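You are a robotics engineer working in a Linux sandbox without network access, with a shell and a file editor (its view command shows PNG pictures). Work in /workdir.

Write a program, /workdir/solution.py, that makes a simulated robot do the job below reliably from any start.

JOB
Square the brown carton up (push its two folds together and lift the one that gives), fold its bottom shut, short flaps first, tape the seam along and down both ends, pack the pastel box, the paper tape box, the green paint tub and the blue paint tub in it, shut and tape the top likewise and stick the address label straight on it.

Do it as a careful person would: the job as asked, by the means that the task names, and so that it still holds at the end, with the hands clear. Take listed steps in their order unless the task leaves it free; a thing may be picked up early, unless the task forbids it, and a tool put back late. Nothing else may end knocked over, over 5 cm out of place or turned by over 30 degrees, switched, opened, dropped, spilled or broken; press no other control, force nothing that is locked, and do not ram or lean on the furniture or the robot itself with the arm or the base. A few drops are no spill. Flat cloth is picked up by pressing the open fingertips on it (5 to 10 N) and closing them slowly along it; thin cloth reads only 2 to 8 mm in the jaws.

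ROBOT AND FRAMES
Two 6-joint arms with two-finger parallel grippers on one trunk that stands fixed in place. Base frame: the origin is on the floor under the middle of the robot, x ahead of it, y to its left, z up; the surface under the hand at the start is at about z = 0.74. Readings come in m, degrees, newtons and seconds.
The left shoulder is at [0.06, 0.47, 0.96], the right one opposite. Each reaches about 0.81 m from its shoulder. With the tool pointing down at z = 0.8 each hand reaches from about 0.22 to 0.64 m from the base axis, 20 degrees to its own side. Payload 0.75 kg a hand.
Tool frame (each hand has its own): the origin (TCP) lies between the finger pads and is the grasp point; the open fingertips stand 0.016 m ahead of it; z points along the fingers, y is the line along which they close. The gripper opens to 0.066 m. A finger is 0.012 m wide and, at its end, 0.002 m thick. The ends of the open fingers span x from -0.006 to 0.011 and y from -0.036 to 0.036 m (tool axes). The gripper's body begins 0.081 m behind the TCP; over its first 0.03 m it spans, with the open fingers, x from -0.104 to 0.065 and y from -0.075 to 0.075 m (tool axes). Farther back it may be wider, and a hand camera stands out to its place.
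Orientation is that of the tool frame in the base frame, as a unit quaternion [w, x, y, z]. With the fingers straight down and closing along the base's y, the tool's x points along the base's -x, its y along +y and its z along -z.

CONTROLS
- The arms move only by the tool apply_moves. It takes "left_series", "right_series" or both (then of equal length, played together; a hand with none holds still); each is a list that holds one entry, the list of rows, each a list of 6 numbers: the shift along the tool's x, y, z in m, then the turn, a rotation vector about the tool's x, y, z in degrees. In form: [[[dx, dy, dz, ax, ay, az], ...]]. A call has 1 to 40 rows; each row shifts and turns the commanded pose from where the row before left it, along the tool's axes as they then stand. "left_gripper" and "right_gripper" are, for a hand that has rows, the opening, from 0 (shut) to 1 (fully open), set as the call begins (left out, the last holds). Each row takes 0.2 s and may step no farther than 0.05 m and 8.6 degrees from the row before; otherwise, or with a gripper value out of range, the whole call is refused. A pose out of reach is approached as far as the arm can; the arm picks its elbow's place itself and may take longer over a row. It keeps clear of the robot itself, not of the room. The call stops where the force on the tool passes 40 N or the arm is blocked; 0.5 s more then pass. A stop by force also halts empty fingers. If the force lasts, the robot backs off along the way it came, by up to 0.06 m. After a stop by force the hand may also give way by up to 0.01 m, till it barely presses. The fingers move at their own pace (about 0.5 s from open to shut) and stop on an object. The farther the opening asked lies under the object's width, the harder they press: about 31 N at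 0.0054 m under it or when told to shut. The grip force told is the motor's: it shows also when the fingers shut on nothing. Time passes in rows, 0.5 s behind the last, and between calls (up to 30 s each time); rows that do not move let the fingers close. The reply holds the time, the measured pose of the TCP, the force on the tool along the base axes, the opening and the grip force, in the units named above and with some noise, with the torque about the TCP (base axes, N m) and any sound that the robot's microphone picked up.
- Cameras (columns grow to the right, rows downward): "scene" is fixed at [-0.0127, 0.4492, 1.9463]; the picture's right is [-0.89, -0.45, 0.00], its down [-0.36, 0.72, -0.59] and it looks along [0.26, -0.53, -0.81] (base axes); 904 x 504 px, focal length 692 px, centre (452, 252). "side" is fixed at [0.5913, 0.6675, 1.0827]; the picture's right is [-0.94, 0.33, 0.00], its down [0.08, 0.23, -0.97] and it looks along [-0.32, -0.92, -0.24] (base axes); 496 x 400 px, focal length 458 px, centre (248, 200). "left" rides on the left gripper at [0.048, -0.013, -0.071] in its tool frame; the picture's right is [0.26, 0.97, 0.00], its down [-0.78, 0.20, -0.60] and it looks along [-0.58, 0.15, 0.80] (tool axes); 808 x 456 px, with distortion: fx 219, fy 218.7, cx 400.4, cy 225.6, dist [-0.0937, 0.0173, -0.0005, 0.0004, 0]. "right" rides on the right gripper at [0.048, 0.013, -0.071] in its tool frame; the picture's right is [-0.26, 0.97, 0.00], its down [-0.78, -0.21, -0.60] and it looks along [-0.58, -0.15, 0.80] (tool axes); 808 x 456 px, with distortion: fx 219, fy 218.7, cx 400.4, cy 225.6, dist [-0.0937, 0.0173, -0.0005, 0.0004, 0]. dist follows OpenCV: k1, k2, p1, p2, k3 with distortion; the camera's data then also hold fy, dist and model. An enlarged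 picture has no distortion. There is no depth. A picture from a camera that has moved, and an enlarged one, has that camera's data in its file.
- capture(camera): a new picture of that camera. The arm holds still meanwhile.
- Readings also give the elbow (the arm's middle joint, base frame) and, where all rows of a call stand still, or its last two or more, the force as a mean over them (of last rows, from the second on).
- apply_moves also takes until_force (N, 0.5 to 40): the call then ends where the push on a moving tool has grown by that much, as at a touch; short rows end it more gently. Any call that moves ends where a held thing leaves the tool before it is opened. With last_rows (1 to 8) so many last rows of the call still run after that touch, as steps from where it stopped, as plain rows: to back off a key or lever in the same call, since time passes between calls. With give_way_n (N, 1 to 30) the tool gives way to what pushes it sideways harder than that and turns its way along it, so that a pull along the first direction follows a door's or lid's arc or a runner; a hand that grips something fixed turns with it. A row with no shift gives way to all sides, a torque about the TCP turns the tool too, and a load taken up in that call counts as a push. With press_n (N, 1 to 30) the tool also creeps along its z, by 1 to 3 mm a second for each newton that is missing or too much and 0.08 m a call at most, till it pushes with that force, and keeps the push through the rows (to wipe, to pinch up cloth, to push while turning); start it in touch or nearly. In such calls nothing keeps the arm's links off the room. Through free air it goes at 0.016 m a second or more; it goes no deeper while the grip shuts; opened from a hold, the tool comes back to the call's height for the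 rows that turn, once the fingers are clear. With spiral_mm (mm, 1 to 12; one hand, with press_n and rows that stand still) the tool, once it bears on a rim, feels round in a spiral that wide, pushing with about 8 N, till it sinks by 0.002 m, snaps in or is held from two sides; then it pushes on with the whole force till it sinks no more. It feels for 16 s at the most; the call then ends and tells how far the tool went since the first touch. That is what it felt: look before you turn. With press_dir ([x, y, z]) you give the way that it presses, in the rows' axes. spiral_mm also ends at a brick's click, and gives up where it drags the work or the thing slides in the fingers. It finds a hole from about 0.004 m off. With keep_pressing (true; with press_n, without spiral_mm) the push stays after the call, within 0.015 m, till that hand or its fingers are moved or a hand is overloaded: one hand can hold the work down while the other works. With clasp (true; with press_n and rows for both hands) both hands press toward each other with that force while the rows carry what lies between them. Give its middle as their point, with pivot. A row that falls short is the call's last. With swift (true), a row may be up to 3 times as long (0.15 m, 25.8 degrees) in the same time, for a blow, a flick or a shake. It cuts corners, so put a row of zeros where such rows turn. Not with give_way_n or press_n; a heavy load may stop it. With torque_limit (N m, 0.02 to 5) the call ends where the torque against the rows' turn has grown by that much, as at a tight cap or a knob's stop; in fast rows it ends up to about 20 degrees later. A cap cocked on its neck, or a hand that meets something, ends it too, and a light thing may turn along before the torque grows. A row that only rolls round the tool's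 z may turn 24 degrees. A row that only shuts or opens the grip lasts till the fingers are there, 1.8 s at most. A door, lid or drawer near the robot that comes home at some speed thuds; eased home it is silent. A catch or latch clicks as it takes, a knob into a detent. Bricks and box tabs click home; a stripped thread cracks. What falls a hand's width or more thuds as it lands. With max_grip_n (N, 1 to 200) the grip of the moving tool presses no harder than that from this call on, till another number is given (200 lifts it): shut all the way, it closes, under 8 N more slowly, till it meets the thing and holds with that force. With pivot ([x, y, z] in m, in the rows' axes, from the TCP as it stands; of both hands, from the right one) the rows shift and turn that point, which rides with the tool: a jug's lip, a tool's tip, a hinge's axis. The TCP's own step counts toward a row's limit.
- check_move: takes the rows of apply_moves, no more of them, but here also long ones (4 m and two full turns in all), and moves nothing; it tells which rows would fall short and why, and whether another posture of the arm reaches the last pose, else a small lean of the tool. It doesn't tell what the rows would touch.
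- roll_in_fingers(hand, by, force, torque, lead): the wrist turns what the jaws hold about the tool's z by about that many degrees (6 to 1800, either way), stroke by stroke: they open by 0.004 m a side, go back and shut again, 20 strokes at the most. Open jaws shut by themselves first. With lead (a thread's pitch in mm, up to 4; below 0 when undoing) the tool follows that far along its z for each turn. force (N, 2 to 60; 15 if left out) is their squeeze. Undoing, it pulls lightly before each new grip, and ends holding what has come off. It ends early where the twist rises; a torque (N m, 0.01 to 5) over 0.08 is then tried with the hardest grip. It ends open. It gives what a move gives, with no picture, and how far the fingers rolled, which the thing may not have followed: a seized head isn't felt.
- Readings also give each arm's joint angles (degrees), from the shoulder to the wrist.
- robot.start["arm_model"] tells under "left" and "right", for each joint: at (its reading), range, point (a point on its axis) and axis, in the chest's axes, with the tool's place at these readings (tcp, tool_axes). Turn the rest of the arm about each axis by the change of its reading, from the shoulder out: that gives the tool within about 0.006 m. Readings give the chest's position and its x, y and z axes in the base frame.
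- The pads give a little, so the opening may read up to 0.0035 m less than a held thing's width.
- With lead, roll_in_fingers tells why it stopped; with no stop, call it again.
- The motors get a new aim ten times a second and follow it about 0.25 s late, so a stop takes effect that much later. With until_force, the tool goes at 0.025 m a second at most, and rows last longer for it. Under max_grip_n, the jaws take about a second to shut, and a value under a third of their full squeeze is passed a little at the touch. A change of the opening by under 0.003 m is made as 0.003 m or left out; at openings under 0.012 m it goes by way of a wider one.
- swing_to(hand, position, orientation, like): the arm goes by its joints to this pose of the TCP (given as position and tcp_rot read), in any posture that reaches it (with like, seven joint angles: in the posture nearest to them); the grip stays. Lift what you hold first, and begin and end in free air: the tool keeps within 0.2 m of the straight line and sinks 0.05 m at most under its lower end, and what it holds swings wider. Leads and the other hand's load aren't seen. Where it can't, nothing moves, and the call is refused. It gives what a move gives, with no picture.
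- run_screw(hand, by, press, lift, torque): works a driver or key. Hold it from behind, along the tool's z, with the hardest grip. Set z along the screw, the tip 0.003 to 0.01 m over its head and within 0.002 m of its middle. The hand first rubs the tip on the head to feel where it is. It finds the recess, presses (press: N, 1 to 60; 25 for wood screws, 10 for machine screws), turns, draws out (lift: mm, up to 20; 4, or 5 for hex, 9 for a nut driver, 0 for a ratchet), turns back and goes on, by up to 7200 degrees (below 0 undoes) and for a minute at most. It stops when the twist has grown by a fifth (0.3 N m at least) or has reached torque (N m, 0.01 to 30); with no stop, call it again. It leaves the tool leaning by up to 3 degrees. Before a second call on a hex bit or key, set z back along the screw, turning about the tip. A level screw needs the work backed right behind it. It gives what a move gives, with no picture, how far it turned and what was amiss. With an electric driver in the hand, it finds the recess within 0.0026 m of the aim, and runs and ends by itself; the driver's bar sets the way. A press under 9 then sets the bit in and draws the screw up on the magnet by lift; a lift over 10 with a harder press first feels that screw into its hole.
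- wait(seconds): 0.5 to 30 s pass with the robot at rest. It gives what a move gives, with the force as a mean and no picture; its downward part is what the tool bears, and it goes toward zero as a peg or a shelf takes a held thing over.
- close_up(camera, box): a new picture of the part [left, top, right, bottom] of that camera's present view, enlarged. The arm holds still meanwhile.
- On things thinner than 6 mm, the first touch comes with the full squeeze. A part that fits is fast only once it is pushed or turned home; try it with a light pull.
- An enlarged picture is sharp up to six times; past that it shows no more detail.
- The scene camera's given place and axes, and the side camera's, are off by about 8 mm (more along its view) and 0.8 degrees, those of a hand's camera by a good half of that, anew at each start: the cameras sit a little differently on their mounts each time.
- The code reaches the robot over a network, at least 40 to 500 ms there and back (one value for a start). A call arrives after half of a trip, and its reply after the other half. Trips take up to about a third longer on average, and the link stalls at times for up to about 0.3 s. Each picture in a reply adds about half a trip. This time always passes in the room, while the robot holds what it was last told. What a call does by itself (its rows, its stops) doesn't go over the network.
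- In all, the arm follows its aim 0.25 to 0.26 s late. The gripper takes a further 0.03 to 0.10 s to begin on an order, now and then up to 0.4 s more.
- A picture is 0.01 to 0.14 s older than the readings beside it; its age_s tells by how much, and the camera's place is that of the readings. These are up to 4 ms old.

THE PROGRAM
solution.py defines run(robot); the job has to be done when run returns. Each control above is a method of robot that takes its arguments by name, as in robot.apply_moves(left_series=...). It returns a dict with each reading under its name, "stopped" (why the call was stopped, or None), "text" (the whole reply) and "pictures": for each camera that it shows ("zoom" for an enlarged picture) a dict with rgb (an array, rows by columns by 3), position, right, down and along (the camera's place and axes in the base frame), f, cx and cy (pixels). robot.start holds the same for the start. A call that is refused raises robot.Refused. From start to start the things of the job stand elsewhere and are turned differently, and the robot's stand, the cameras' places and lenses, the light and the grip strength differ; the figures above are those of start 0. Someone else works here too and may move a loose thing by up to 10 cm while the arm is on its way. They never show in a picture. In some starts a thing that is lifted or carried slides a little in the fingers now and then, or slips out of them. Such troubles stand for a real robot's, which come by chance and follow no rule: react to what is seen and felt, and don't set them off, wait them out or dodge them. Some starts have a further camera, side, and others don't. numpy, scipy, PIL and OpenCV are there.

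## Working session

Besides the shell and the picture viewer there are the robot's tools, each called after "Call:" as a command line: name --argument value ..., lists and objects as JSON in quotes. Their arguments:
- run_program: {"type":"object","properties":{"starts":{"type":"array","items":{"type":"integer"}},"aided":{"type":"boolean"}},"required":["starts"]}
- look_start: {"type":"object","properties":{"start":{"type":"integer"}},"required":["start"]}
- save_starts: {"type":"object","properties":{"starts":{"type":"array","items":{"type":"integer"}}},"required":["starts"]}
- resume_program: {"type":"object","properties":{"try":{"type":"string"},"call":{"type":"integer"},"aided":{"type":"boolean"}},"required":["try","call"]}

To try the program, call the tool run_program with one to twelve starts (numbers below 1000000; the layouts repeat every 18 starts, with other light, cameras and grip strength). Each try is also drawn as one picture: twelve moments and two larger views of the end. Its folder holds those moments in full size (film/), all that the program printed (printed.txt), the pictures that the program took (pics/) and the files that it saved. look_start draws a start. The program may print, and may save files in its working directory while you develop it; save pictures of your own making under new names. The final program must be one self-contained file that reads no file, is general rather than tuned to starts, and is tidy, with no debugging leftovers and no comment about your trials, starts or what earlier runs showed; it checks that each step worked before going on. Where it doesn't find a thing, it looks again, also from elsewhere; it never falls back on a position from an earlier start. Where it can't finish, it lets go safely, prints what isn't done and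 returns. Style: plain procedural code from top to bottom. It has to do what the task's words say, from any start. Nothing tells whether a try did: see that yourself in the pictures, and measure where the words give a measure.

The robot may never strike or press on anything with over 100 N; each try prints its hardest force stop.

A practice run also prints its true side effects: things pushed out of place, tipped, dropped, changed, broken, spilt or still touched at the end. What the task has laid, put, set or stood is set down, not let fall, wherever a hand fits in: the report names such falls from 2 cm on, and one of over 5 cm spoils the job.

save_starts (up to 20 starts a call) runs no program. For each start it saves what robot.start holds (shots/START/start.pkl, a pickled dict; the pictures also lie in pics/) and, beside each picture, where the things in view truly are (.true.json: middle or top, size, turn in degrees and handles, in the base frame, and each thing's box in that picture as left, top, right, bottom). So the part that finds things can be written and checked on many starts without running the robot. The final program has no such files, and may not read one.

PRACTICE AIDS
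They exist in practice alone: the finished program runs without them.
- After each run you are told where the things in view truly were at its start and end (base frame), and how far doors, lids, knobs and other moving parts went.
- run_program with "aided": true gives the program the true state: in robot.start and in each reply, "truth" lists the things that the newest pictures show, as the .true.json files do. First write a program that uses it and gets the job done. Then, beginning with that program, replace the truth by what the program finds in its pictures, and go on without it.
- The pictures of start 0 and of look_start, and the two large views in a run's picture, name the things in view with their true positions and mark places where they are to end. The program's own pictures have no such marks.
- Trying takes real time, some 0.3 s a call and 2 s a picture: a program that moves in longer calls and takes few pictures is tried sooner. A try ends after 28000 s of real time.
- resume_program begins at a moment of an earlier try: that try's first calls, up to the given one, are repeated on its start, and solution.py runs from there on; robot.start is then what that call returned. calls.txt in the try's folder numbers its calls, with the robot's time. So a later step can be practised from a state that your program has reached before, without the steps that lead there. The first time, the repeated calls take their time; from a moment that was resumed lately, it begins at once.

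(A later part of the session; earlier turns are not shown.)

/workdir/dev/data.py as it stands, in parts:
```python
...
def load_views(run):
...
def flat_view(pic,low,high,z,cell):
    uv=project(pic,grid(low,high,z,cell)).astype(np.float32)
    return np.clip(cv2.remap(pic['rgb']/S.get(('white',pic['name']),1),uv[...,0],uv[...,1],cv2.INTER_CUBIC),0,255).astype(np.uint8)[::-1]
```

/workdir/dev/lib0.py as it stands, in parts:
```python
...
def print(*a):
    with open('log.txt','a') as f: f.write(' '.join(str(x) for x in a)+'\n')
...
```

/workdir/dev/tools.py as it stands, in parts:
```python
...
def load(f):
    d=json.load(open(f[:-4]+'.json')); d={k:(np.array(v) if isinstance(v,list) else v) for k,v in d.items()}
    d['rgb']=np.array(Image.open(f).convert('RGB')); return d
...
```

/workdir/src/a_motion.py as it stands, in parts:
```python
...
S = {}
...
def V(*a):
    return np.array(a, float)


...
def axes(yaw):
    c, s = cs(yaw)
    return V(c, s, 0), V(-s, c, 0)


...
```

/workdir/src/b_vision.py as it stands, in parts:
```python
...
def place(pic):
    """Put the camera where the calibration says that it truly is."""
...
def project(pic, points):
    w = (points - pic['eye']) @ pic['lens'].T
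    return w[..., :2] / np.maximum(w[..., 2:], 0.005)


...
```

```bash
cd /workdir; for f in dbg mk c1 data t2 t3 lay2; do echo "#### $f"; cat dev/$f.py; done; cat dev/z.sh dev/last.sh
```

```text
#### dbg

# ---- development only
import pickle,base64,zlib,builtins,time
def log(*a):
    with open('log.txt','a') as f: f.write(' '.join(str(x) for x in a)+'\n')
def ints(v): return ','.join('%d'%round(x) for x in v)
_call=call; _begin=begin; _send=send
def call(name,**k):
    r=_call(name,**k); S['n']=S.get('n',0)+1; S['t']=r.get('time_s',S.get('t',0))
    if r.get('truth'):
        S['truth']={t['name']:t for t in r['truth']}
    ex=[l[:110] for l in r['text'].split('\n') if l.startswith('heard') or 'out of reach' in l or 'would meet' in l]
    if r.get('stopped') or ex: log('%4d >>'%S['n'],name,(r.get('stopped') or '')[:100],*ex)
    return r
def begin(robot):
    if RESUME:
        S.update(pickle.loads(zlib.decompress(base64.b64decode(RESUME)))); S['robot']=robot
        for h in HANDS: S.setdefault(('push',h),np.zeros(3))
        if ('order','left') in S: return
        old=dict(S); _begin(robot); S.update({k:old[k] for k in old if k in('n','truth','boxyaw') or k[0]=='cam'})
        S['offset','left']=V(-1.2,-0.2,-0.2,2.6,1.8,-4.2); S['offset','right']=V(-0.9,0.5,-0.3,2.3,0.3,-3.0)
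        wait(0.5); relax(*HANDS); return
    _begin(robot)
    S['truth']={t['name']:t for t in robot.start.get('truth',[])}
    for c in ('scene','side'):
        if c in robot.start['pictures']: S['cam',c]={k:v for k,v in robot.start['pictures'][c].items() if k!='rgb'}
def show(tag='',hs=HANDS):
    for h in ([hs] if isinstance(hs,str) else hs):
        log('%4d %s %s %s lag %s F %s g %.1f q %s'%(S['n'],tag,h[0],ints(S['at',h][0]*1000),ints(lag(h)*1000),ints(S['force',h]),S['gap',h]*1000,ints(joints(h))))
def mark(name):
    pickle.dump({k:v for k,v in S.items() if k!='robot'},open('ck_%s.pkl'%name,'wb')); log('MARK',name,S['n'],'t %d'%S.get('t',0))
def _project(pic,P):
    d=np.array(P)-pic['position']; return pic['f']*(d@pic['right'])/(d@pic['along'])+pic['cx'],pic['f']*(d@pic['down'])/(d@pic['along'])+pic['cy']
def peek(cam,P=None,size=0.3):
    if P is None: return call('capture',camera=cam)
    c=S['cam',cam]; u,v=_project(c,P); d=np.linalg.norm(np.array(P)-c['position']); s=c['f']*size/d/2
    H,W=int(c['cy']*2),int(c['cx']*2); sx=s*W/H
    return call('close_up',camera=cam,box=[int(max(0,u-sx)),int(max(0,v-s)),int(min(W,u+sx)),int(min(H,v+s))])
def now(n): return S['truth'].get('brown carton '+n,{}).get('now')
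def true_shear():
    for n in ('left wall','right wall'):
        if now(n) is not None: return now(n)
    return 180-now('back wall') if now('back wall') is not None else -1
def true_box():
    T=S['truth']; g=lambda n:V(*T['brown carton'+n]['centre']) if 'brown carton'+n in T else None
    yaw=T['brown carton']['yaw'] if 'brown carton' in T else S.get('boxyaw',0); S['boxyaw']=yaw
    l,r,f,b=g(' left wall'),g(' right wall'),g(''),g(' back wall')
    if l is not None and r is not None: return (l+r)/2,heading(r-l)
    if f is not None and b is not None: return (f+b)/2,yaw
    return None,yaw
def tell(tag=''):
    if not S.get('truth'): return
    c,yaw=true_box(); T=S['truth']; o=[]
    for e,m in (('bottom','B'),('top','T')):
        o.append(m+' '+' '.join('%s%s'%(s[0],'?' if now(s+' '+e+' flap') is None else '%d'%round(now(s+' '+e+' flap'))) for s in ('left','right','front','back')))
    log('       B',tag,'?' if c is None else ints(c*1000),'yaw %.0f'%yaw,'tilt',T.get('brown carton',{}).get('tilt'),'lw %.1f'%true_shear(),'|',' | '.join(o))
def tell_of(*keys):
    for n,t in S.get('truth',{}).items():
        if any(k in n for k in keys) and 'centre' in t: log('       T',n,ints(V(*t['centre'])*1000),'yaw',t.get('yaw'),'tilt',t.get('tilt'),t.get('foot_top_z'))
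#### mk
#!/usr/bin/env python3
"""mk.py exp [run ck]: solution.py = src/*.py + dev/dbg.py + dev/exp.py"""
import sys,pickle,base64,zlib,glob
res=None
if len(sys.argv)>2:
    run=glob.glob('/workdir/runs/%s*'%(sys.argv[2] if '_' in sys.argv[2] else sys.argv[2].zfill(3)+'_'))[0]
    raw=open(run+'/ck_%s.pkl'%sys.argv[3],'rb').read(); res=base64.b64encode(zlib.compress(raw)).decode()
    print('resume try',run.split('/')[-1],'call',pickle.loads(raw)['n'])
src='RESUME=%r\n'%res+'\n\n'.join(open(f).read() for f in sorted(glob.glob('/workdir/src/*.py')))+open('/workdir/dev/dbg.py').read()+open('/workdir/dev/%s.py'%sys.argv[1]).read()
compile(src,'s','exec')
open('/workdir/solution.py','w').write(src)
#### c1
SIDE={'left':1,'right':-1}
VIEWS={'left':[(0.45,0.12,0.96,-105,55,0),(0.23,0.18,1.02,-75,60,-30),(0.24,-0.03,0.95,-50,45,135),(0.21,-0.1,0.95,-25,50,0),(0.29,0.1,0.97,-75,60,-135),(0.43,0.17,0.97,-100,65,180)],
 'right':[(0.42,-0.25,0.95,140,20,-30),(0.26,-0.46,0.96,60,45,15),(0.27,-0.47,0.98,55,45,165),(0.2,-0.24,0.96,10,45,45),(0.26,-0.03,0.95,-40,45,-30),(0.21,-0.07,0.96,-40,45,150)]}
def rest(h):
    s=SIDE[h]
    swing(h,(V(0.3,0.36*s,1.05),aim(-20*s,0)))
def reach(h,P,R):
    side=axes(heading(P-shoulder(h)))[1]
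    for a in range(0,60,2):
        p,Q=put(P,rot(side,-a)@R)
        if np.linalg.norm(p-0.2*Q[:,2]-shoulder(h))<0.59: break
    return p,Q
def run(robot):
    begin(robot); D=[]; T=dict(S['truth'])
    def snap(h,tag):
        r=call('capture',camera=h); T.update(S['truth'])
        D.append(dict(h=h,tag=tag,keys=list(r),read=S.get(('read',h)),pic={k:v for k,v in r['pictures'][h].items() if k!='rgb'},truth=dict(S['truth'])))
    rest('left'); rest('right'); snap('scene','scene'); snap('left','rest'); snap('right','rest')
    for h in ('right','left'):
        for w in VIEWS[h]:
            swing(h,(V(*w[:3]),aim(*w[3:]))); show('view',h); snap(h,'cal')
        if h=='right':
            swing(h,(V(0.42,-0.52,0.93),aim(10,0))); snap(h,'gun'); rest(h)
    for x,p in ((0.42,15),(0.3,0)):
        swing('left',(V(x,0.07,1.02),aim(-20,p))); snap('left','goods')
    for n in ('pastel box','paper tape box','green paint tub','blue paint tub','address label'):
        if n not in T: continue
        P=V(*T[n]['centre'])
        if P[1]<-0.05: continue
        swing('left',reach('left',V(*P[:2],0.93 if 'label' in n else 0.9),aim(heading(P-shoulder('left'))))); snap('left',n)
    pickle.dump((D,T),open('views.pkl','wb'))
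#### data
import sys,pickle,json; sys.path.insert(0,'/workdir/dev')
from kin1 import *
from PIL import Image
def load_views(run):
    D,T=pickle.load(open(run+'/views.pkl','rb')); fs=sorted(f for f in glob.glob(run+'/pics/*.png') if '/000_' not in f)
    for k in [k for k in S if k[0] in('mount','white')]: del S[k]
    for h in HANDS: S['offset',h]=np.zeros(6)
    P=[]
    for d,f in zip(D,fs):
        if d['h'] in HANDS: S['read',d['h']]=d['read']; S['gap',d['h']]=0.066
        p=prepare(d['h'],dict(d['pic'],rgb=np.array(Image.open(f).convert('RGB')))); p['tag']=d['tag']; P.append(p)
    return P,T
def flat_view(pic,low,high,z,cell):
    uv=project(pic,grid(low,high,z,cell)).astype(np.float32)
    return np.clip(cv2.remap(pic['rgb']/S.get(('white',pic['name']),1),uv[...,0],uv[...,1],cv2.INTER_CUBIC),0,255).astype(np.uint8)[::-1]
#### t2
from data import *
import time
for run in sorted(glob.glob('/workdir/runs/%s*'%(sys.argv[1] if len(sys.argv)>1 else '071_'))):
    P,T=load_views(run); t0=time.time()
    C=[p for p in P if p['tag'] in('cal','scene')]
    x,share=calibrate(C); t=T['brown carton']
    print(run[-7:],'%.1fs share %.2f err'%(time.time()-t0,share),((x[:2]-t['centre'][:2])*1000).round(1),'%.1f'%(x[2]-t['yaw']))
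    for h in HANDS: print('    ',h[0],S['offset',h].round(1),S['mount',h].round(1))
    pickle.dump({k:v for k,v in S.items() if k[0] in('offset','mount','white')},open(run+'/calib.pkl','wb'))
ims=[]
for p in C[1:13:2]:
    im=np.clip(p['rgb'],0,255).astype(np.uint8).copy(); im[p['free']==0]//=2; im[p['free']==0,0]+=60
    w,at,out,n=edges(p,lying(*x,2),'tan',3)
    for a in at: cv2.circle(im,(int(a[0]),int(a[1])),2,(255,0,0),-1)
    ims.append(cv2.resize(im,(448,252),interpolation=cv2.INTER_AREA))
Image.fromarray(np.vstack([np.hstack(ims[:3]),np.hstack(ims[3:])])).save('/workdir/pics/a.png')
#### t3
from data import *
def grav(h,q):
    def U(q):
        e,w,t,R=chain(h,q); return 9.81*(0.8*e[2]/2+0.75*(e[2]+w[2])/2+0.75*(w+0.085*R[:,2]+0.005*R[:,0])[2])
    return np.array([-(U(q+0.01*e)-U(q))/np.radians(0.01) for e in np.eye(6)])
ALL=[]
for run in sorted(glob.glob('/workdir/runs/071_*')):
    P,T=load_views(run); C=[p for p in P if p['tag'] in('cal','scene')]
    x,share=calibrate(C); t=T['brown carton']; flat=carton(2)
    C=[p for p in P if p['name']!='scene']
    for p in C: place(p); p['g']=grav(p['name'],p['q']); p['q0']=p['q']
    seen=[edges(p,lying(*x,2),'tan',4) for p in C]
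    x0=np.r_[x,S['offset','left'],S['mount','left'],S['offset','right'],S['mount','right']]
    sp=np.array([0.05,0.05,10]+([3]*6+[.4]*3+[5]*3)*2+[1]*5+[0.5]*1+[3]*3)
    def res(y,fix,full=False):
        pts=np.vstack([k[0] for k in lying(*y[:3],2,flat)]); out=[]
        pts=pts+y[35]*Z/1000; m=pts.mean(0); u,v=axes(y[2]); pts=pts+np.outer((pts-m)@u/0.17*y[33]/1000,u)+np.outer((pts-m)@v/0.12*y[34]/1000,v)
        for p,(w,at,o,_) in zip(C,seen):
            k=3+12*(p['name']=='right'); S['offset',p['name']]=y[k:k+6]+np.r_[0,y[27:32]]*p['g']; S['mount',p['name']]=y[k+6:k+12]; place(p)
            out.append(((project(p,pts[w])-at)*o).sum(1)+y[32])
        if full: return out
        pr=y/sp; pr[:3]=(y[:3]-np.r_[t['centre'][:2],t['yaw']])/(V(.0005,.0005,.3)/5 if fix else sp[:3])
        return np.r_[np.concatenate(out),pr]
    for name,free,fix in (('base',range(27),0),('true',range(27),1),('+grav',range(32),0),('+bias',list(range(27))+[32,33,34],0),('+all',range(36),0)):
        free=list(free); y0=np.r_[x0,np.zeros(9)]
        def f(z): y=y0.copy(); y[free]=z; return res(y,fix)
        y=y0.copy(); y[free]=least_squares(f,y0[free],loss='soft_l1',f_scale=0.5,x_scale=sp[free],max_nfev=12).x
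        r=np.concatenate(res(y,fix,True))
        print(run[-6:],name,'mad %.3f'%(1.48*np.median(np.abs(r))),'err',((y[:2]-t['centre'][:2])*1000).round(1),'%.1f'%(y[2]-t['yaw']),'q1 %.1f %.1f'%(y[3],y[15]),y[27:].round(2) if len(free)>27 else '')
#### lay2
import json,glob,numpy as np
for s in range(18):
    T={}
    for f in glob.glob('shots/%d/pics/*.true.json'%s):
        d=json.load(open(f)); d=d if isinstance(d,list) else d.get('things',d.get('truth'))
        for t in d: T[t['name']]=t
    o=[]
    for k,n in (('C','brown carton'),('P','pastel box'),('T','paper tape box'),('G','green paint tub'),('B','blue paint tub'),('L','address label'),('F','label feeder'),('U','blue tape gun')):
        t=T.get(n); o.append(k+(' ?' if t is None else ' %d,%d%s'%(t['centre'][0]*1000,t['centre'][1]*1000,'' if k in 'GB' else '/%d'%t['yaw'])))
    print(s,' '.join(o))
print([n for n in T if 'carton' not in n])
print(T['address label'],T.get('label feeder'))
#!/bin/bash
# z.sh n cols [pattern] : montage of the last n pictures of the last run, cells 400 px wide
R=$(/workdir/dev/last.sh); python3 - "$1" "$2" $(ls $R/pics/*${3:-zoom}*.png | grep -v /000_) <<'P'
import sys
from PIL import Image, ImageDraw
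n,cols=int(sys.argv[1]),int(sys.argv[2]); fs=sys.argv[3:][-n:]; W,H=400,290
M=Image.new('RGB',(W*cols,H*((len(fs)+cols-1)//cols)))
for k,f in enumerate(fs):
    im=Image.open(f).convert('RGB'); im.thumbnail((W,H),Image.LANCZOS); d=ImageDraw.Draw(im); d.rectangle([0,0,60,11],fill='black'); d.text((2,0),f.split('/')[-1][:-4],fill='yellow'); M.paste(im,(k%cols*W,k//cols*H))
M.save('/workdir/pics/a.png')
P
#!/bin/bash
ls -d /workdir/runs/* | sort -V | tail -${1:-1} | head -1
```

```bash
cd /workdir; cat dev/kin1.py; python3 - <<'E'
import pickle,glob,numpy as np
for s in range(18):
    d=pickle.load(open('shots/%d/start.pkl'%s,'rb'))
    print(s,d['chest position'],d['chest axes'][0],np.round(d['pictures']['scene']['position'],3),'side' in d['pictures'], d['arm_model']['left'][0]['point'] if isinstance(d['arm_model']['left'],list) else list(d['arm_model']['left'].items())[0])
E
python3 dev/t2.py
```

```text
import glob
for _f in sorted(glob.glob('/workdir/src/*.py')): exec(compile(open(_f).read(),_f,'exec'))
for _h in HANDS: S['offset',_h],S['trim',_h],S['load',_h],S['mount',_h]=np.zeros(6),np.zeros(6),0.0,np.zeros(6)
for _h in HANDS: S['push',_h]=np.zeros(3)
np.set_printoptions(suppress=True,linewidth=200)
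def ints(v): return 'None' if v is None else ','.join('%d'%round(x) for x in v)
0 [0.0, 0.0, 0.9598] [1.0, 0.0, 0.0] [-0.013  0.449  1.946] True ('at', [57.4, 44.55, 0.0, 35.11, -0.04, 101.31, 57.3])
1 [0.0001, 0.0001, 0.9601] [1.0, -0.0002, 0.0] [-0.037  0.411  1.601] True ('at', [42.43, 14.81, 0.0, 79.75, -0.05, 86.21, 42.34])
2 [-0.0001, 0.0, 0.9599] [1.0, -0.0002, 0.0] [0.588 0.402 1.632] True ('at', [59.95, 12.17, 0.0, 74.0, 0.01, 94.48, 59.86])
3 [-0.0001, 0.0, 0.9599] [1.0, -0.0002, 0.0] [0.756 0.411 1.47 ] True ('at', [52.17, 18.62, 0.0, 78.16, 0.07, 84.0, 52.04])
4 [0.0001, 0.0001, 0.9601] [1.0, 0.0, 0.0] [0.016 0.314 1.644] True ('at', [53.31, 23.78, 0.0, 63.79, -0.01, 93.17, 53.17])
5 [0.0, -0.0001, 0.9602] [1.0, 0.0, 0.0] [0.733 0.396 1.555] True ('at', [51.06, 12.59, 0.0, 83.76, 0.11, 84.34, 50.96])
6 [-0.0, 0.0, 0.9599] [1.0, -0.0002, 0.0] [-0.059  0.402  1.468] True ('at', [50.53, 9.47, 0.0, 78.14, 0.0, 93.04, 50.32])
7 [0.0001, 0.0001, 0.9599] [1.0, 0.0, 0.0] [-0.134  0.397  1.491] True ('at', [53.5, 25.25, 0.0, 57.71, 0.05, 97.82, 53.42])
8 [0.0001, 0.0001, 0.96] [1.0, -0.0002, 0.0] [0.659 0.351 1.597] True ('at', [51.66, 15.34, 0.0, 75.46, 0.08, 89.9, 51.58])
9 [-0.0, -0.0, 0.9599] [1.0, -0.0002, 0.0] [0.002 0.327 1.569] True ('at', [52.44, 19.51, 0.0, 70.97, -0.02, 90.27, 52.34])
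10 [-0.0002, -0.0001, 0.96] [1.0, -0.0002, 0.0] [-0.15   0.461  1.445] True ('at', [41.75, 12.26, 0.0, 83.79, -0.04, 84.7, 41.59])
11 [0.0001, -0.0001, 0.9599] [1.0, -0.0002, 0.0] [0.698 0.218 1.568] True ('at', [62.83, 33.04, 0.0, 43.23, 0.02, 104.65, 62.78])
12 [0.0002, -0.0001, 0.9599] [1.0, -0.0002, 0.0] [-0.032  0.319  1.661] True ('at', [53.93, 26.43, 0.0, 66.92, -0.06, 87.42, 53.86])
13 [-0.0001, 0.0, 0.9599] [1.0, -0.0002, 0.0] [-0.257  0.431  1.37 ] True ('at', [60.31, 15.95, 0.0, 65.93, 0.05, 98.98, 60.15])
14 [0.0001, -0.0001, 0.9599] [1.0, -0.0002, 0.0] [0.886 0.19  1.591] True ('at', [62.69, 33.71, 0.0, 39.07, 0.18, 108.03, 62.58])
15 [-0.0001, 0.0, 0.9599] [1.0, -0.0002, 0.0] [-0.413  0.54   1.638] True ('at', [54.31, 28.59, 0.0, 55.07, 0.03, 97.13, 54.22])
16 [-0.0001, 0.0001, 0.96] [1.0, 0.0, 0.0] [0.631 0.837 1.595] True ('at', [55.69, 36.28, 0.0, 43.28, 0.08, 101.24, 55.57])
17 [0.0, 0.0001, 0.9598] [1.0, -0.0002, 0.0] [0.692 0.404 1.544] True ('at', [54.22, 27.68, 0.0, 65.24, -0.09, 87.74, 54.16])
_start0 3.7s share 0.95 err [-6.2 -2.3] -0.8
     l [ 0.1 -0.4  0.   1.5  0.4 -3.6] [ 0.2  0.   0.   1.5 -3.7  3.5]
     r [-1.1  0.1  0.2  1.3  2.  -0.5] [ 0.1  0.2 -0.  -1.4  1.   0.2]
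_start1 4.7s share 0.85 err [-2.7  0.4] 0.5
     l [-2.1 -0.4 -0.1  3.9  3.4  0.9] [-1.   0.1 -0.   5.9 -2.8 -1.8]
     r [ 0.4  0.3 -0.2  0.1 -0.4  0.5] [-0.3  0.2  0.  -9.9  1.6  3.5]
_start2 3.6s share 0.99 err [-1.6  3.1] 0.1
     l [ 0.3  0.  -0.  -1.9  1.7  0.4] [ 0.1  0.4 -0.  -0.2  0.3 -0. ]
     r [ 0.9  0.1  0.1 -0.9 -0.5  1.2] [-0.6 -0.3 -0.  -2.   2.  -1.6]
_start3 4.0s share 0.93 err [-4.2  0.8] 0.3
     l [ 0.2 -0.4  0.6 -0.9  1.  -0.6] [-0.1 -0.3 -0.   3.1  3.1  4. ]
     r [-0.6 -0.2  0.2  1.7  1.3  3.8] [ 0.  -0.   0.  -1.1 -6.6  5.1]
_start5 3.8s share 0.92 err [ 0.9 -5.4] -1.2
     l [-0.4 -0.2  0.7  2.6 -2.8  0.9] [-0.2  0.2 -0.   2.8 -6.1 -2.5]
     r [-0.4 -0.2  0.1 -0.6  0.8  1.4] [-0.5 -0.5  0.  -5.8  2.1 -0.6]
_start8 4.0s share 0.73 err [-0.5 -2.8] 0.7
     l [-0.8 -0.4  0.4  2.1  1.1 -2.4] [-0.1 -0.1  0.  -1.6 -0.5 -2.4]
     r [ 0.7  0.4 -0.5 -2.5  1.5 -1.1] [ 0.  -0.1 -0.  -3.1 -0.5 -0.5]
```

```bash
cd /workdir; cat > dev/t4.py <<'E'
from data import *
ims=[]
for run in sorted(glob.glob('/workdir/runs/071_*')):
    P,T=load_views(run); S.update(pickle.load(open(run+'/calib.pkl','rb')))
    for p in P: place(p)
    row=[]
    for p in [p for p in P if p['tag'] in('goods','scene')]:
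        row.append(flat_view(p,(0.15,-0.22),(0.66,0.3),0.765,0.002))
    ims.append(np.vstack(row))
Image.fromarray(np.hstack(ims)).save('/workdir/pics/a.png')
E
python3 dev/t4.py; python3 dev/lay2.py
```

```text
0 C 368,-282/-90 P 387,-44/12 T 386,98/-176 G 268,-7 B 279,70 L 504,0/-90 F 542,0/-90 U ?
1 C 293,-127/-77 P 240,58/-165 T 330,217/84 G 213,155 B 399,85 L 492,73/-83 F ? U ?
2 C 469,-119/-89 P 483,31/-7 T 330,202/-151 G 322,88 B 501,202 L 595,95/-61 F ? U ?
3 C 339,-139/-68 P 381,78/-14 T 410,193/-52 G 268,78 B 260,147 L 533,210/-113 F ? U ?
4 C 387,-195/-90 P 363,2/70 T 394,113/-175 G 282,-15 B 274,162 L 520,45/-90 F ? U 406,-571/10
5 C 460,-106/-103 P 271,54/-2 T 287,154/148 G 390,163 B 401,232 L 564,133/-94 F 602,131/-94 U ?
6 C 427,-101/-69 P 306,134/-95 T 416,78/-100 G 282,4 B 391,195 L 555,85/-92 F ? U ?
7 C 351,-136/-66 P 305,77/-4 T 400,196/-26 G 510,-47 B 429,42 L 535,93/-66 F ? U 437,-494/4
8 C 277,-89/-102 P 359,74/-3 T 348,205/-137 G 263,90 B 476,-2 L 517,156/-127 F 547,134/-127 U ?
9 C 429,-145/-95 P 439,44/179 T 482,160/15 G 605,-60 B 359,128 L 592,110/-91 F ? U ?
10 C 438,-145/-101 P 456,55/62 T 381,200/-26 G 259,43 B 269,198 L 574,93/-66 F ? U ?
11 C 453,-225/-94 P 289,-65/9 T 395,20/105 G 228,-177 B 276,27 L 473,43/-87 F ? U ?
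12 C 365,-162/-110 P 366,89/-71 T 226,86/70 G 321,185 B 215,-38 L 525,83/-97 F 562,79/-97 U ?
13 C 323,-182/-77 P 363,9/17 T 458,198/148 G 315,113 B 240,151 L 488,72/-109 F ? U ?
14 C 399,-245/-69 P 447,-40/-4 T 452,68/23 G 359,58 B 311,165 L 563,50/-96 F ? U ?
15 C ? P 342,-15/-4 T 394,83/-39 G 248,18 B 279,141 L 536,-5/-87 F 574,-3/-87 U 402,-521/15
16 C 381,-217/-75 P 415,26/39 T 288,38/42 G 214,-95 B 410,217 L 515,79/-84 F 553,84/-84 U ?
17 C 389,-182/-88 P 479,19/54 T 544,142/-137 G 301,79 B 328,-9 L 572,9/-84 F ? U ?
['pastel box', 'paper tape box', 'green paint tub', 'blue paint tub', 'address label', 'green brush pen cap', 'orange brush pen cap', 'pillar knob']
{'name': 'address label', 'centre': [0.572, 0.009, 0.815], 'size': [0.06, 0.09, 0.0], 'yaw': -84.0, 'tilt': 0, 'foot_top_z': [0.814, 0.816], 'box': [305, 238, 347, 282]} None
```

View /workdir/pics/a.png

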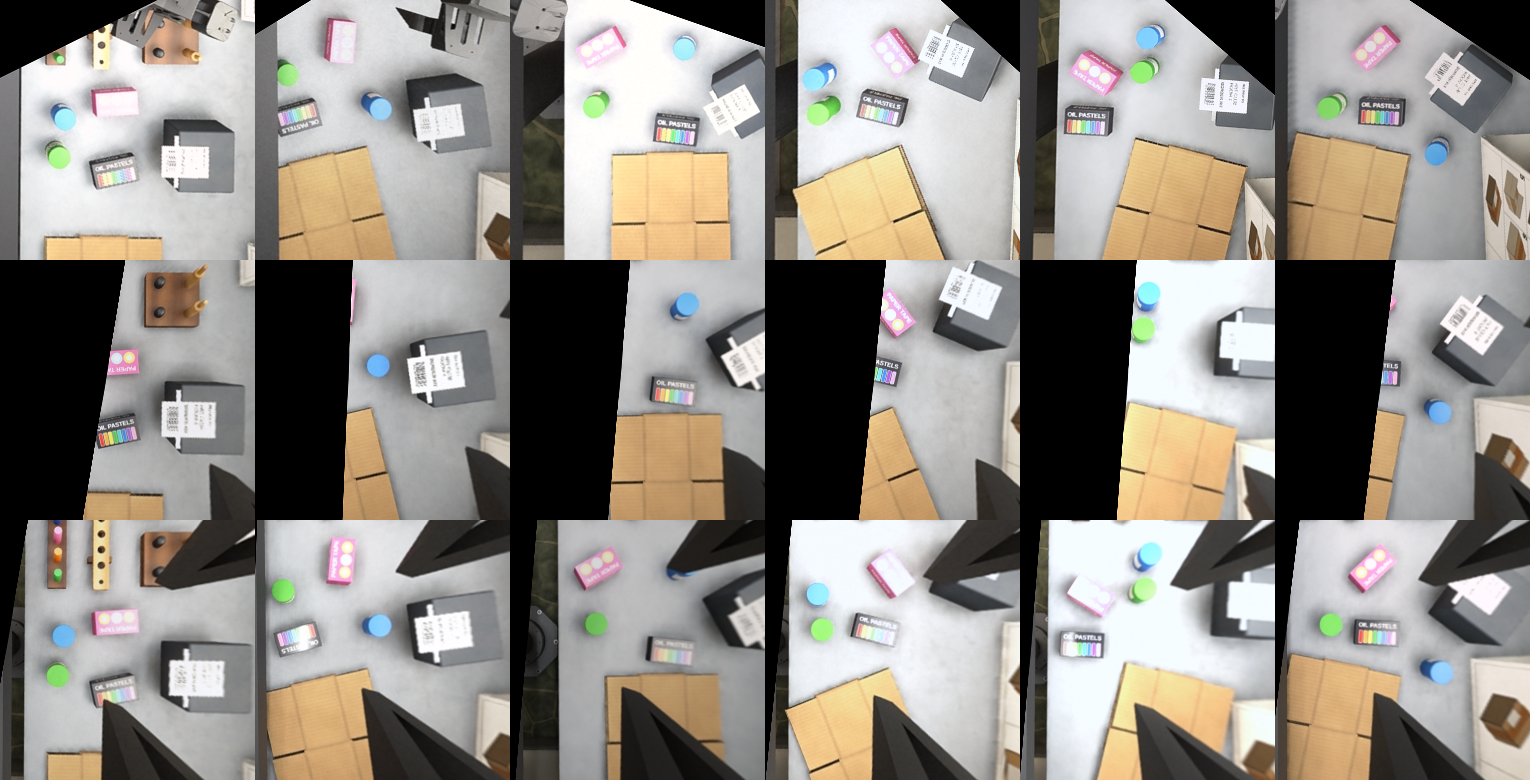

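```bash
cd /workdir; cat > dev/t5.py <<'E'
from data import *
ims=[]
names=('pastel box','paper tape box','green paint tub','blue paint tub','address label')
for run in sorted(glob.glob('/workdir/runs/071_*')):
    P,T=load_views(run); S.update(pickle.load(open(run+'/calib.pkl','rb')))
    for p in P: place(p)
    row=[]
    for n in names+('gun',):
        ps=[p for p in P if p['tag']==n]
        if not ps: row.append(np.zeros((170,250,3),np.uint8)); continue
        p=ps[0]; c=V(*T[n if n!='gun' else 'blue tape gun']['centre']); uv=project(p,c); s=100 if n!='gun' else 200
        im=np.clip(p['rgb']/S['white',p['name']],0,255).astype(np.uint8).copy(); im[p['free']==0,0]//=1; im[p['free']==0,2]=np.minimum(255,im[p['free']==0,2].astype(int)+50)
        cv2.circle(im,(int(uv[0]),int(uv[1])),2,(255,0,0),-1)
        M=np.float32([[125/s,0,125-uv[0]*125/s],[0,125/s,85-uv[1]*125/s]])
        row.append(cv2.warpAffine(im,M,(250,170)))
    ims.append(np.hstack(row))
Image.fromarray(np.vstack(ims)).save('/workdir/pics/a.png')
E
python3 dev/t5.py
```

```text
(no output)
```

View /workdir/pics/a.png

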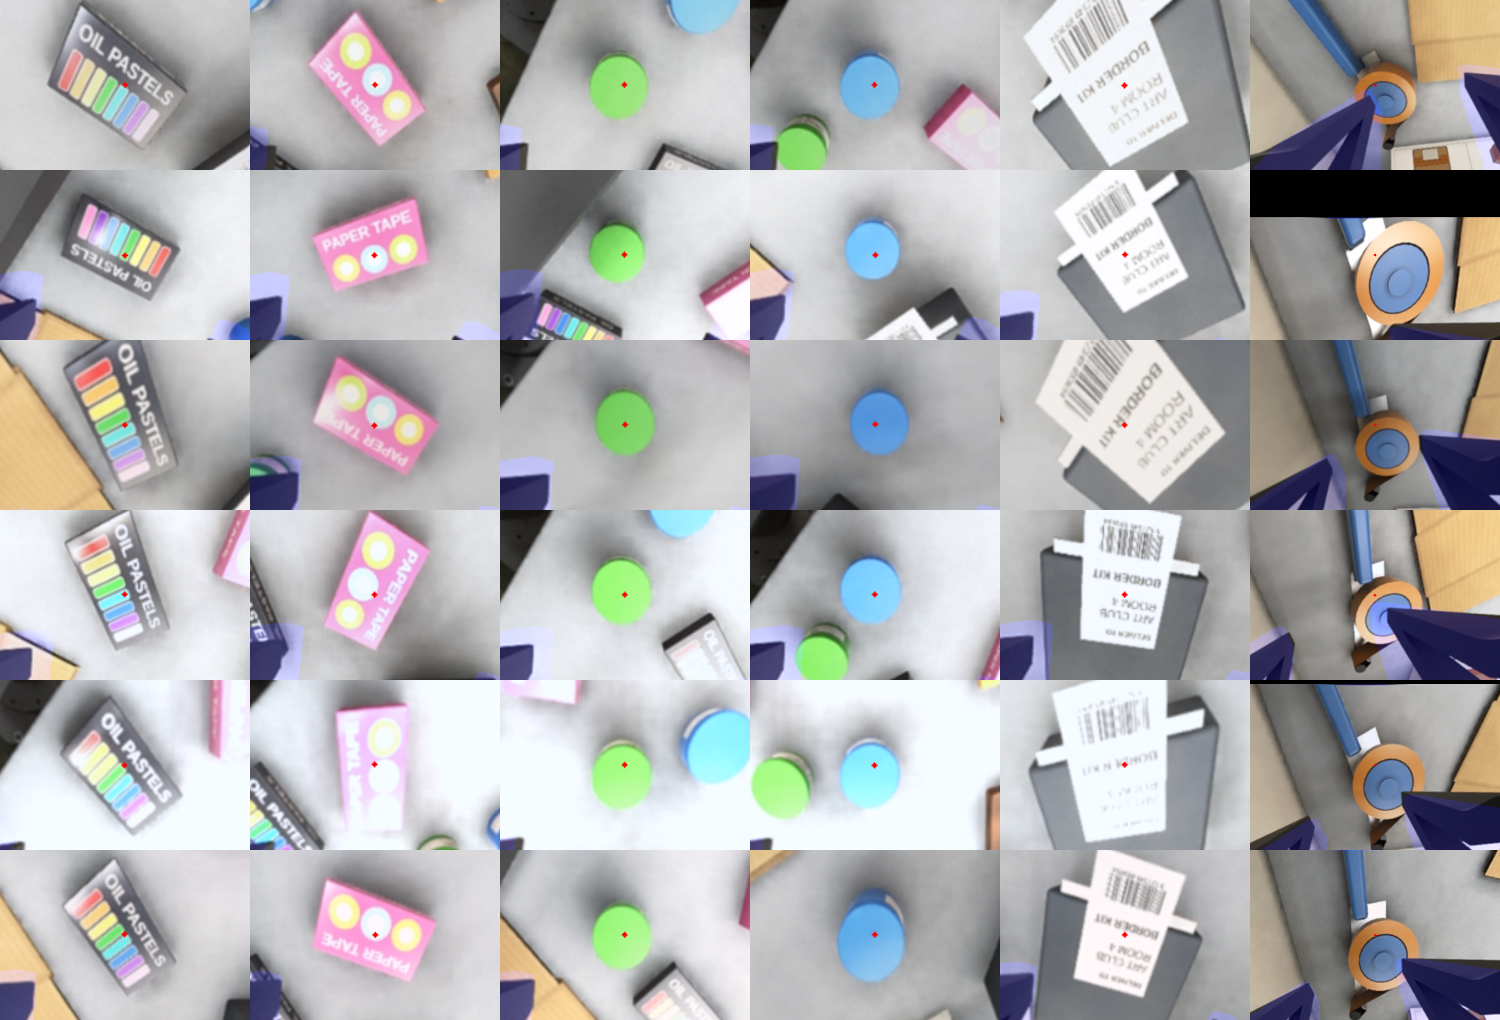

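```bash
cd /workdir; cat > dev/t6.py <<'E'
from data import *
def obj(p,t,z,L,W,cell):
    u,v=axes(t['yaw']); a,b=np.meshgrid(np.arange(-L,L,cell),np.arange(W,-W,-cell)); Pn=V(*t['centre'][:2],z)+a[...,None]*u+b[...,None]*v
    uv=project(p,Pn).astype(np.float32); im=np.clip(cv2.remap(p['rgb']/S['white',p['name']],uv[...,0],uv[...,1],cv2.INTER_CUBIC),0,255).astype(np.uint8)
    st=0.01 if L<0.1 else 0.02
    for k in np.arange(-20,21)*st:
        for j in np.arange(-20,21)*st:
            i0,j0=int(round((W-j)/cell)),int(round((k+L)/cell))
            if 0<=i0<im.shape[0]-1 and 0<=j0<im.shape[1]-1: im[i0:i0+2,j0:j0+2]=(255,0,0) if abs(k)<1e-6 or abs(j)<1e-6 else (0,0,0)
    return im
rows=[]
for s in (2,3):
    run='/workdir/runs/071_start%d'%s
    P,T=load_views(run); S.update(pickle.load(open(run+'/calib.pkl','rb')))
    for p in P: place(p)
    g=lambda n:[p for p in P if p['tag']==n][0]
    print(T['blue tape gun'],T['address label'],T.get('label feeder'),T['pastel box'])
    rows.append(np.hstack([obj(g('pastel box'),T['pastel box'],0.76,0.06,0.05,0.0003333),obj(g('address label'),T['address label'],0.815,0.08,0.12,0.0008),obj(g('gun'),T['blue tape gun'],0.79,0.18,0.09,0.0006)])[:300])
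Image.fromarray(np.vstack(rows)).save('/workdir/pics/a.png')
E
sed -i 's/np.arange(W,-W,-cell))/np.arange(W,-W,-cell)[:300])/' dev/t6.py; python3 dev/t6.py
```

```text
{'name': 'blue tape gun', 'centre': [0.447, -0.52, 0.769], 'size': [0.307, 0.125, 0.058], 'yaw': 7.0, 'tilt': 0, 'foot_top_z': [0.74, 0.798], 'handles': [[0.356, -0.549, 0.769]]} {'name': 'address label', 'centre': [0.595, 0.095, 0.815], 'size': [0.06, 0.09, 0.0], 'yaw': -61.0, 'tilt': 0, 'foot_top_z': [0.814, 0.816]} {'name': 'label feeder', 'centre': [0.628, 0.114, 0.777], 'size': [0.12, 0.118, 0.075], 'yaw': -61.0, 'tilt': 0, 'foot_top_z': [0.74, 0.815]} {'name': 'pastel box', 'centre': [0.483, 0.031, 0.75], 'size': [0.09, 0.052, 0.02], 'yaw': -7.0, 'tilt': 0, 'foot_top_z': [0.74, 0.76]}
{'name': 'blue tape gun', 'centre': [0.446, -0.441, 0.769], 'size': [0.307, 0.125, 0.058], 'yaw': 5.0, 'tilt': 0, 'foot_top_z': [0.74, 0.798], 'handles': [[0.355, -0.467, 0.769]]} {'name': 'address label', 'centre': [0.533, 0.21, 0.815], 'size': [0.06, 0.09, 0.0], 'yaw': -113.0, 'tilt': 0, 'foot_top_z': [0.814, 0.816]} {'name': 'label feeder', 'centre': [0.568, 0.195, 0.777], 'size': [0.12, 0.118, 0.075], 'yaw': -113.0, 'tilt': 0, 'foot_top_z': [0.74, 0.815]} {'name': 'pastel box', 'centre': [0.381, 0.078, 0.75], 'size': [0.09, 0.052, 0.02], 'yaw': -14.0, 'tilt': 0, 'foot_top_z': [0.74, 0.76]}
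```

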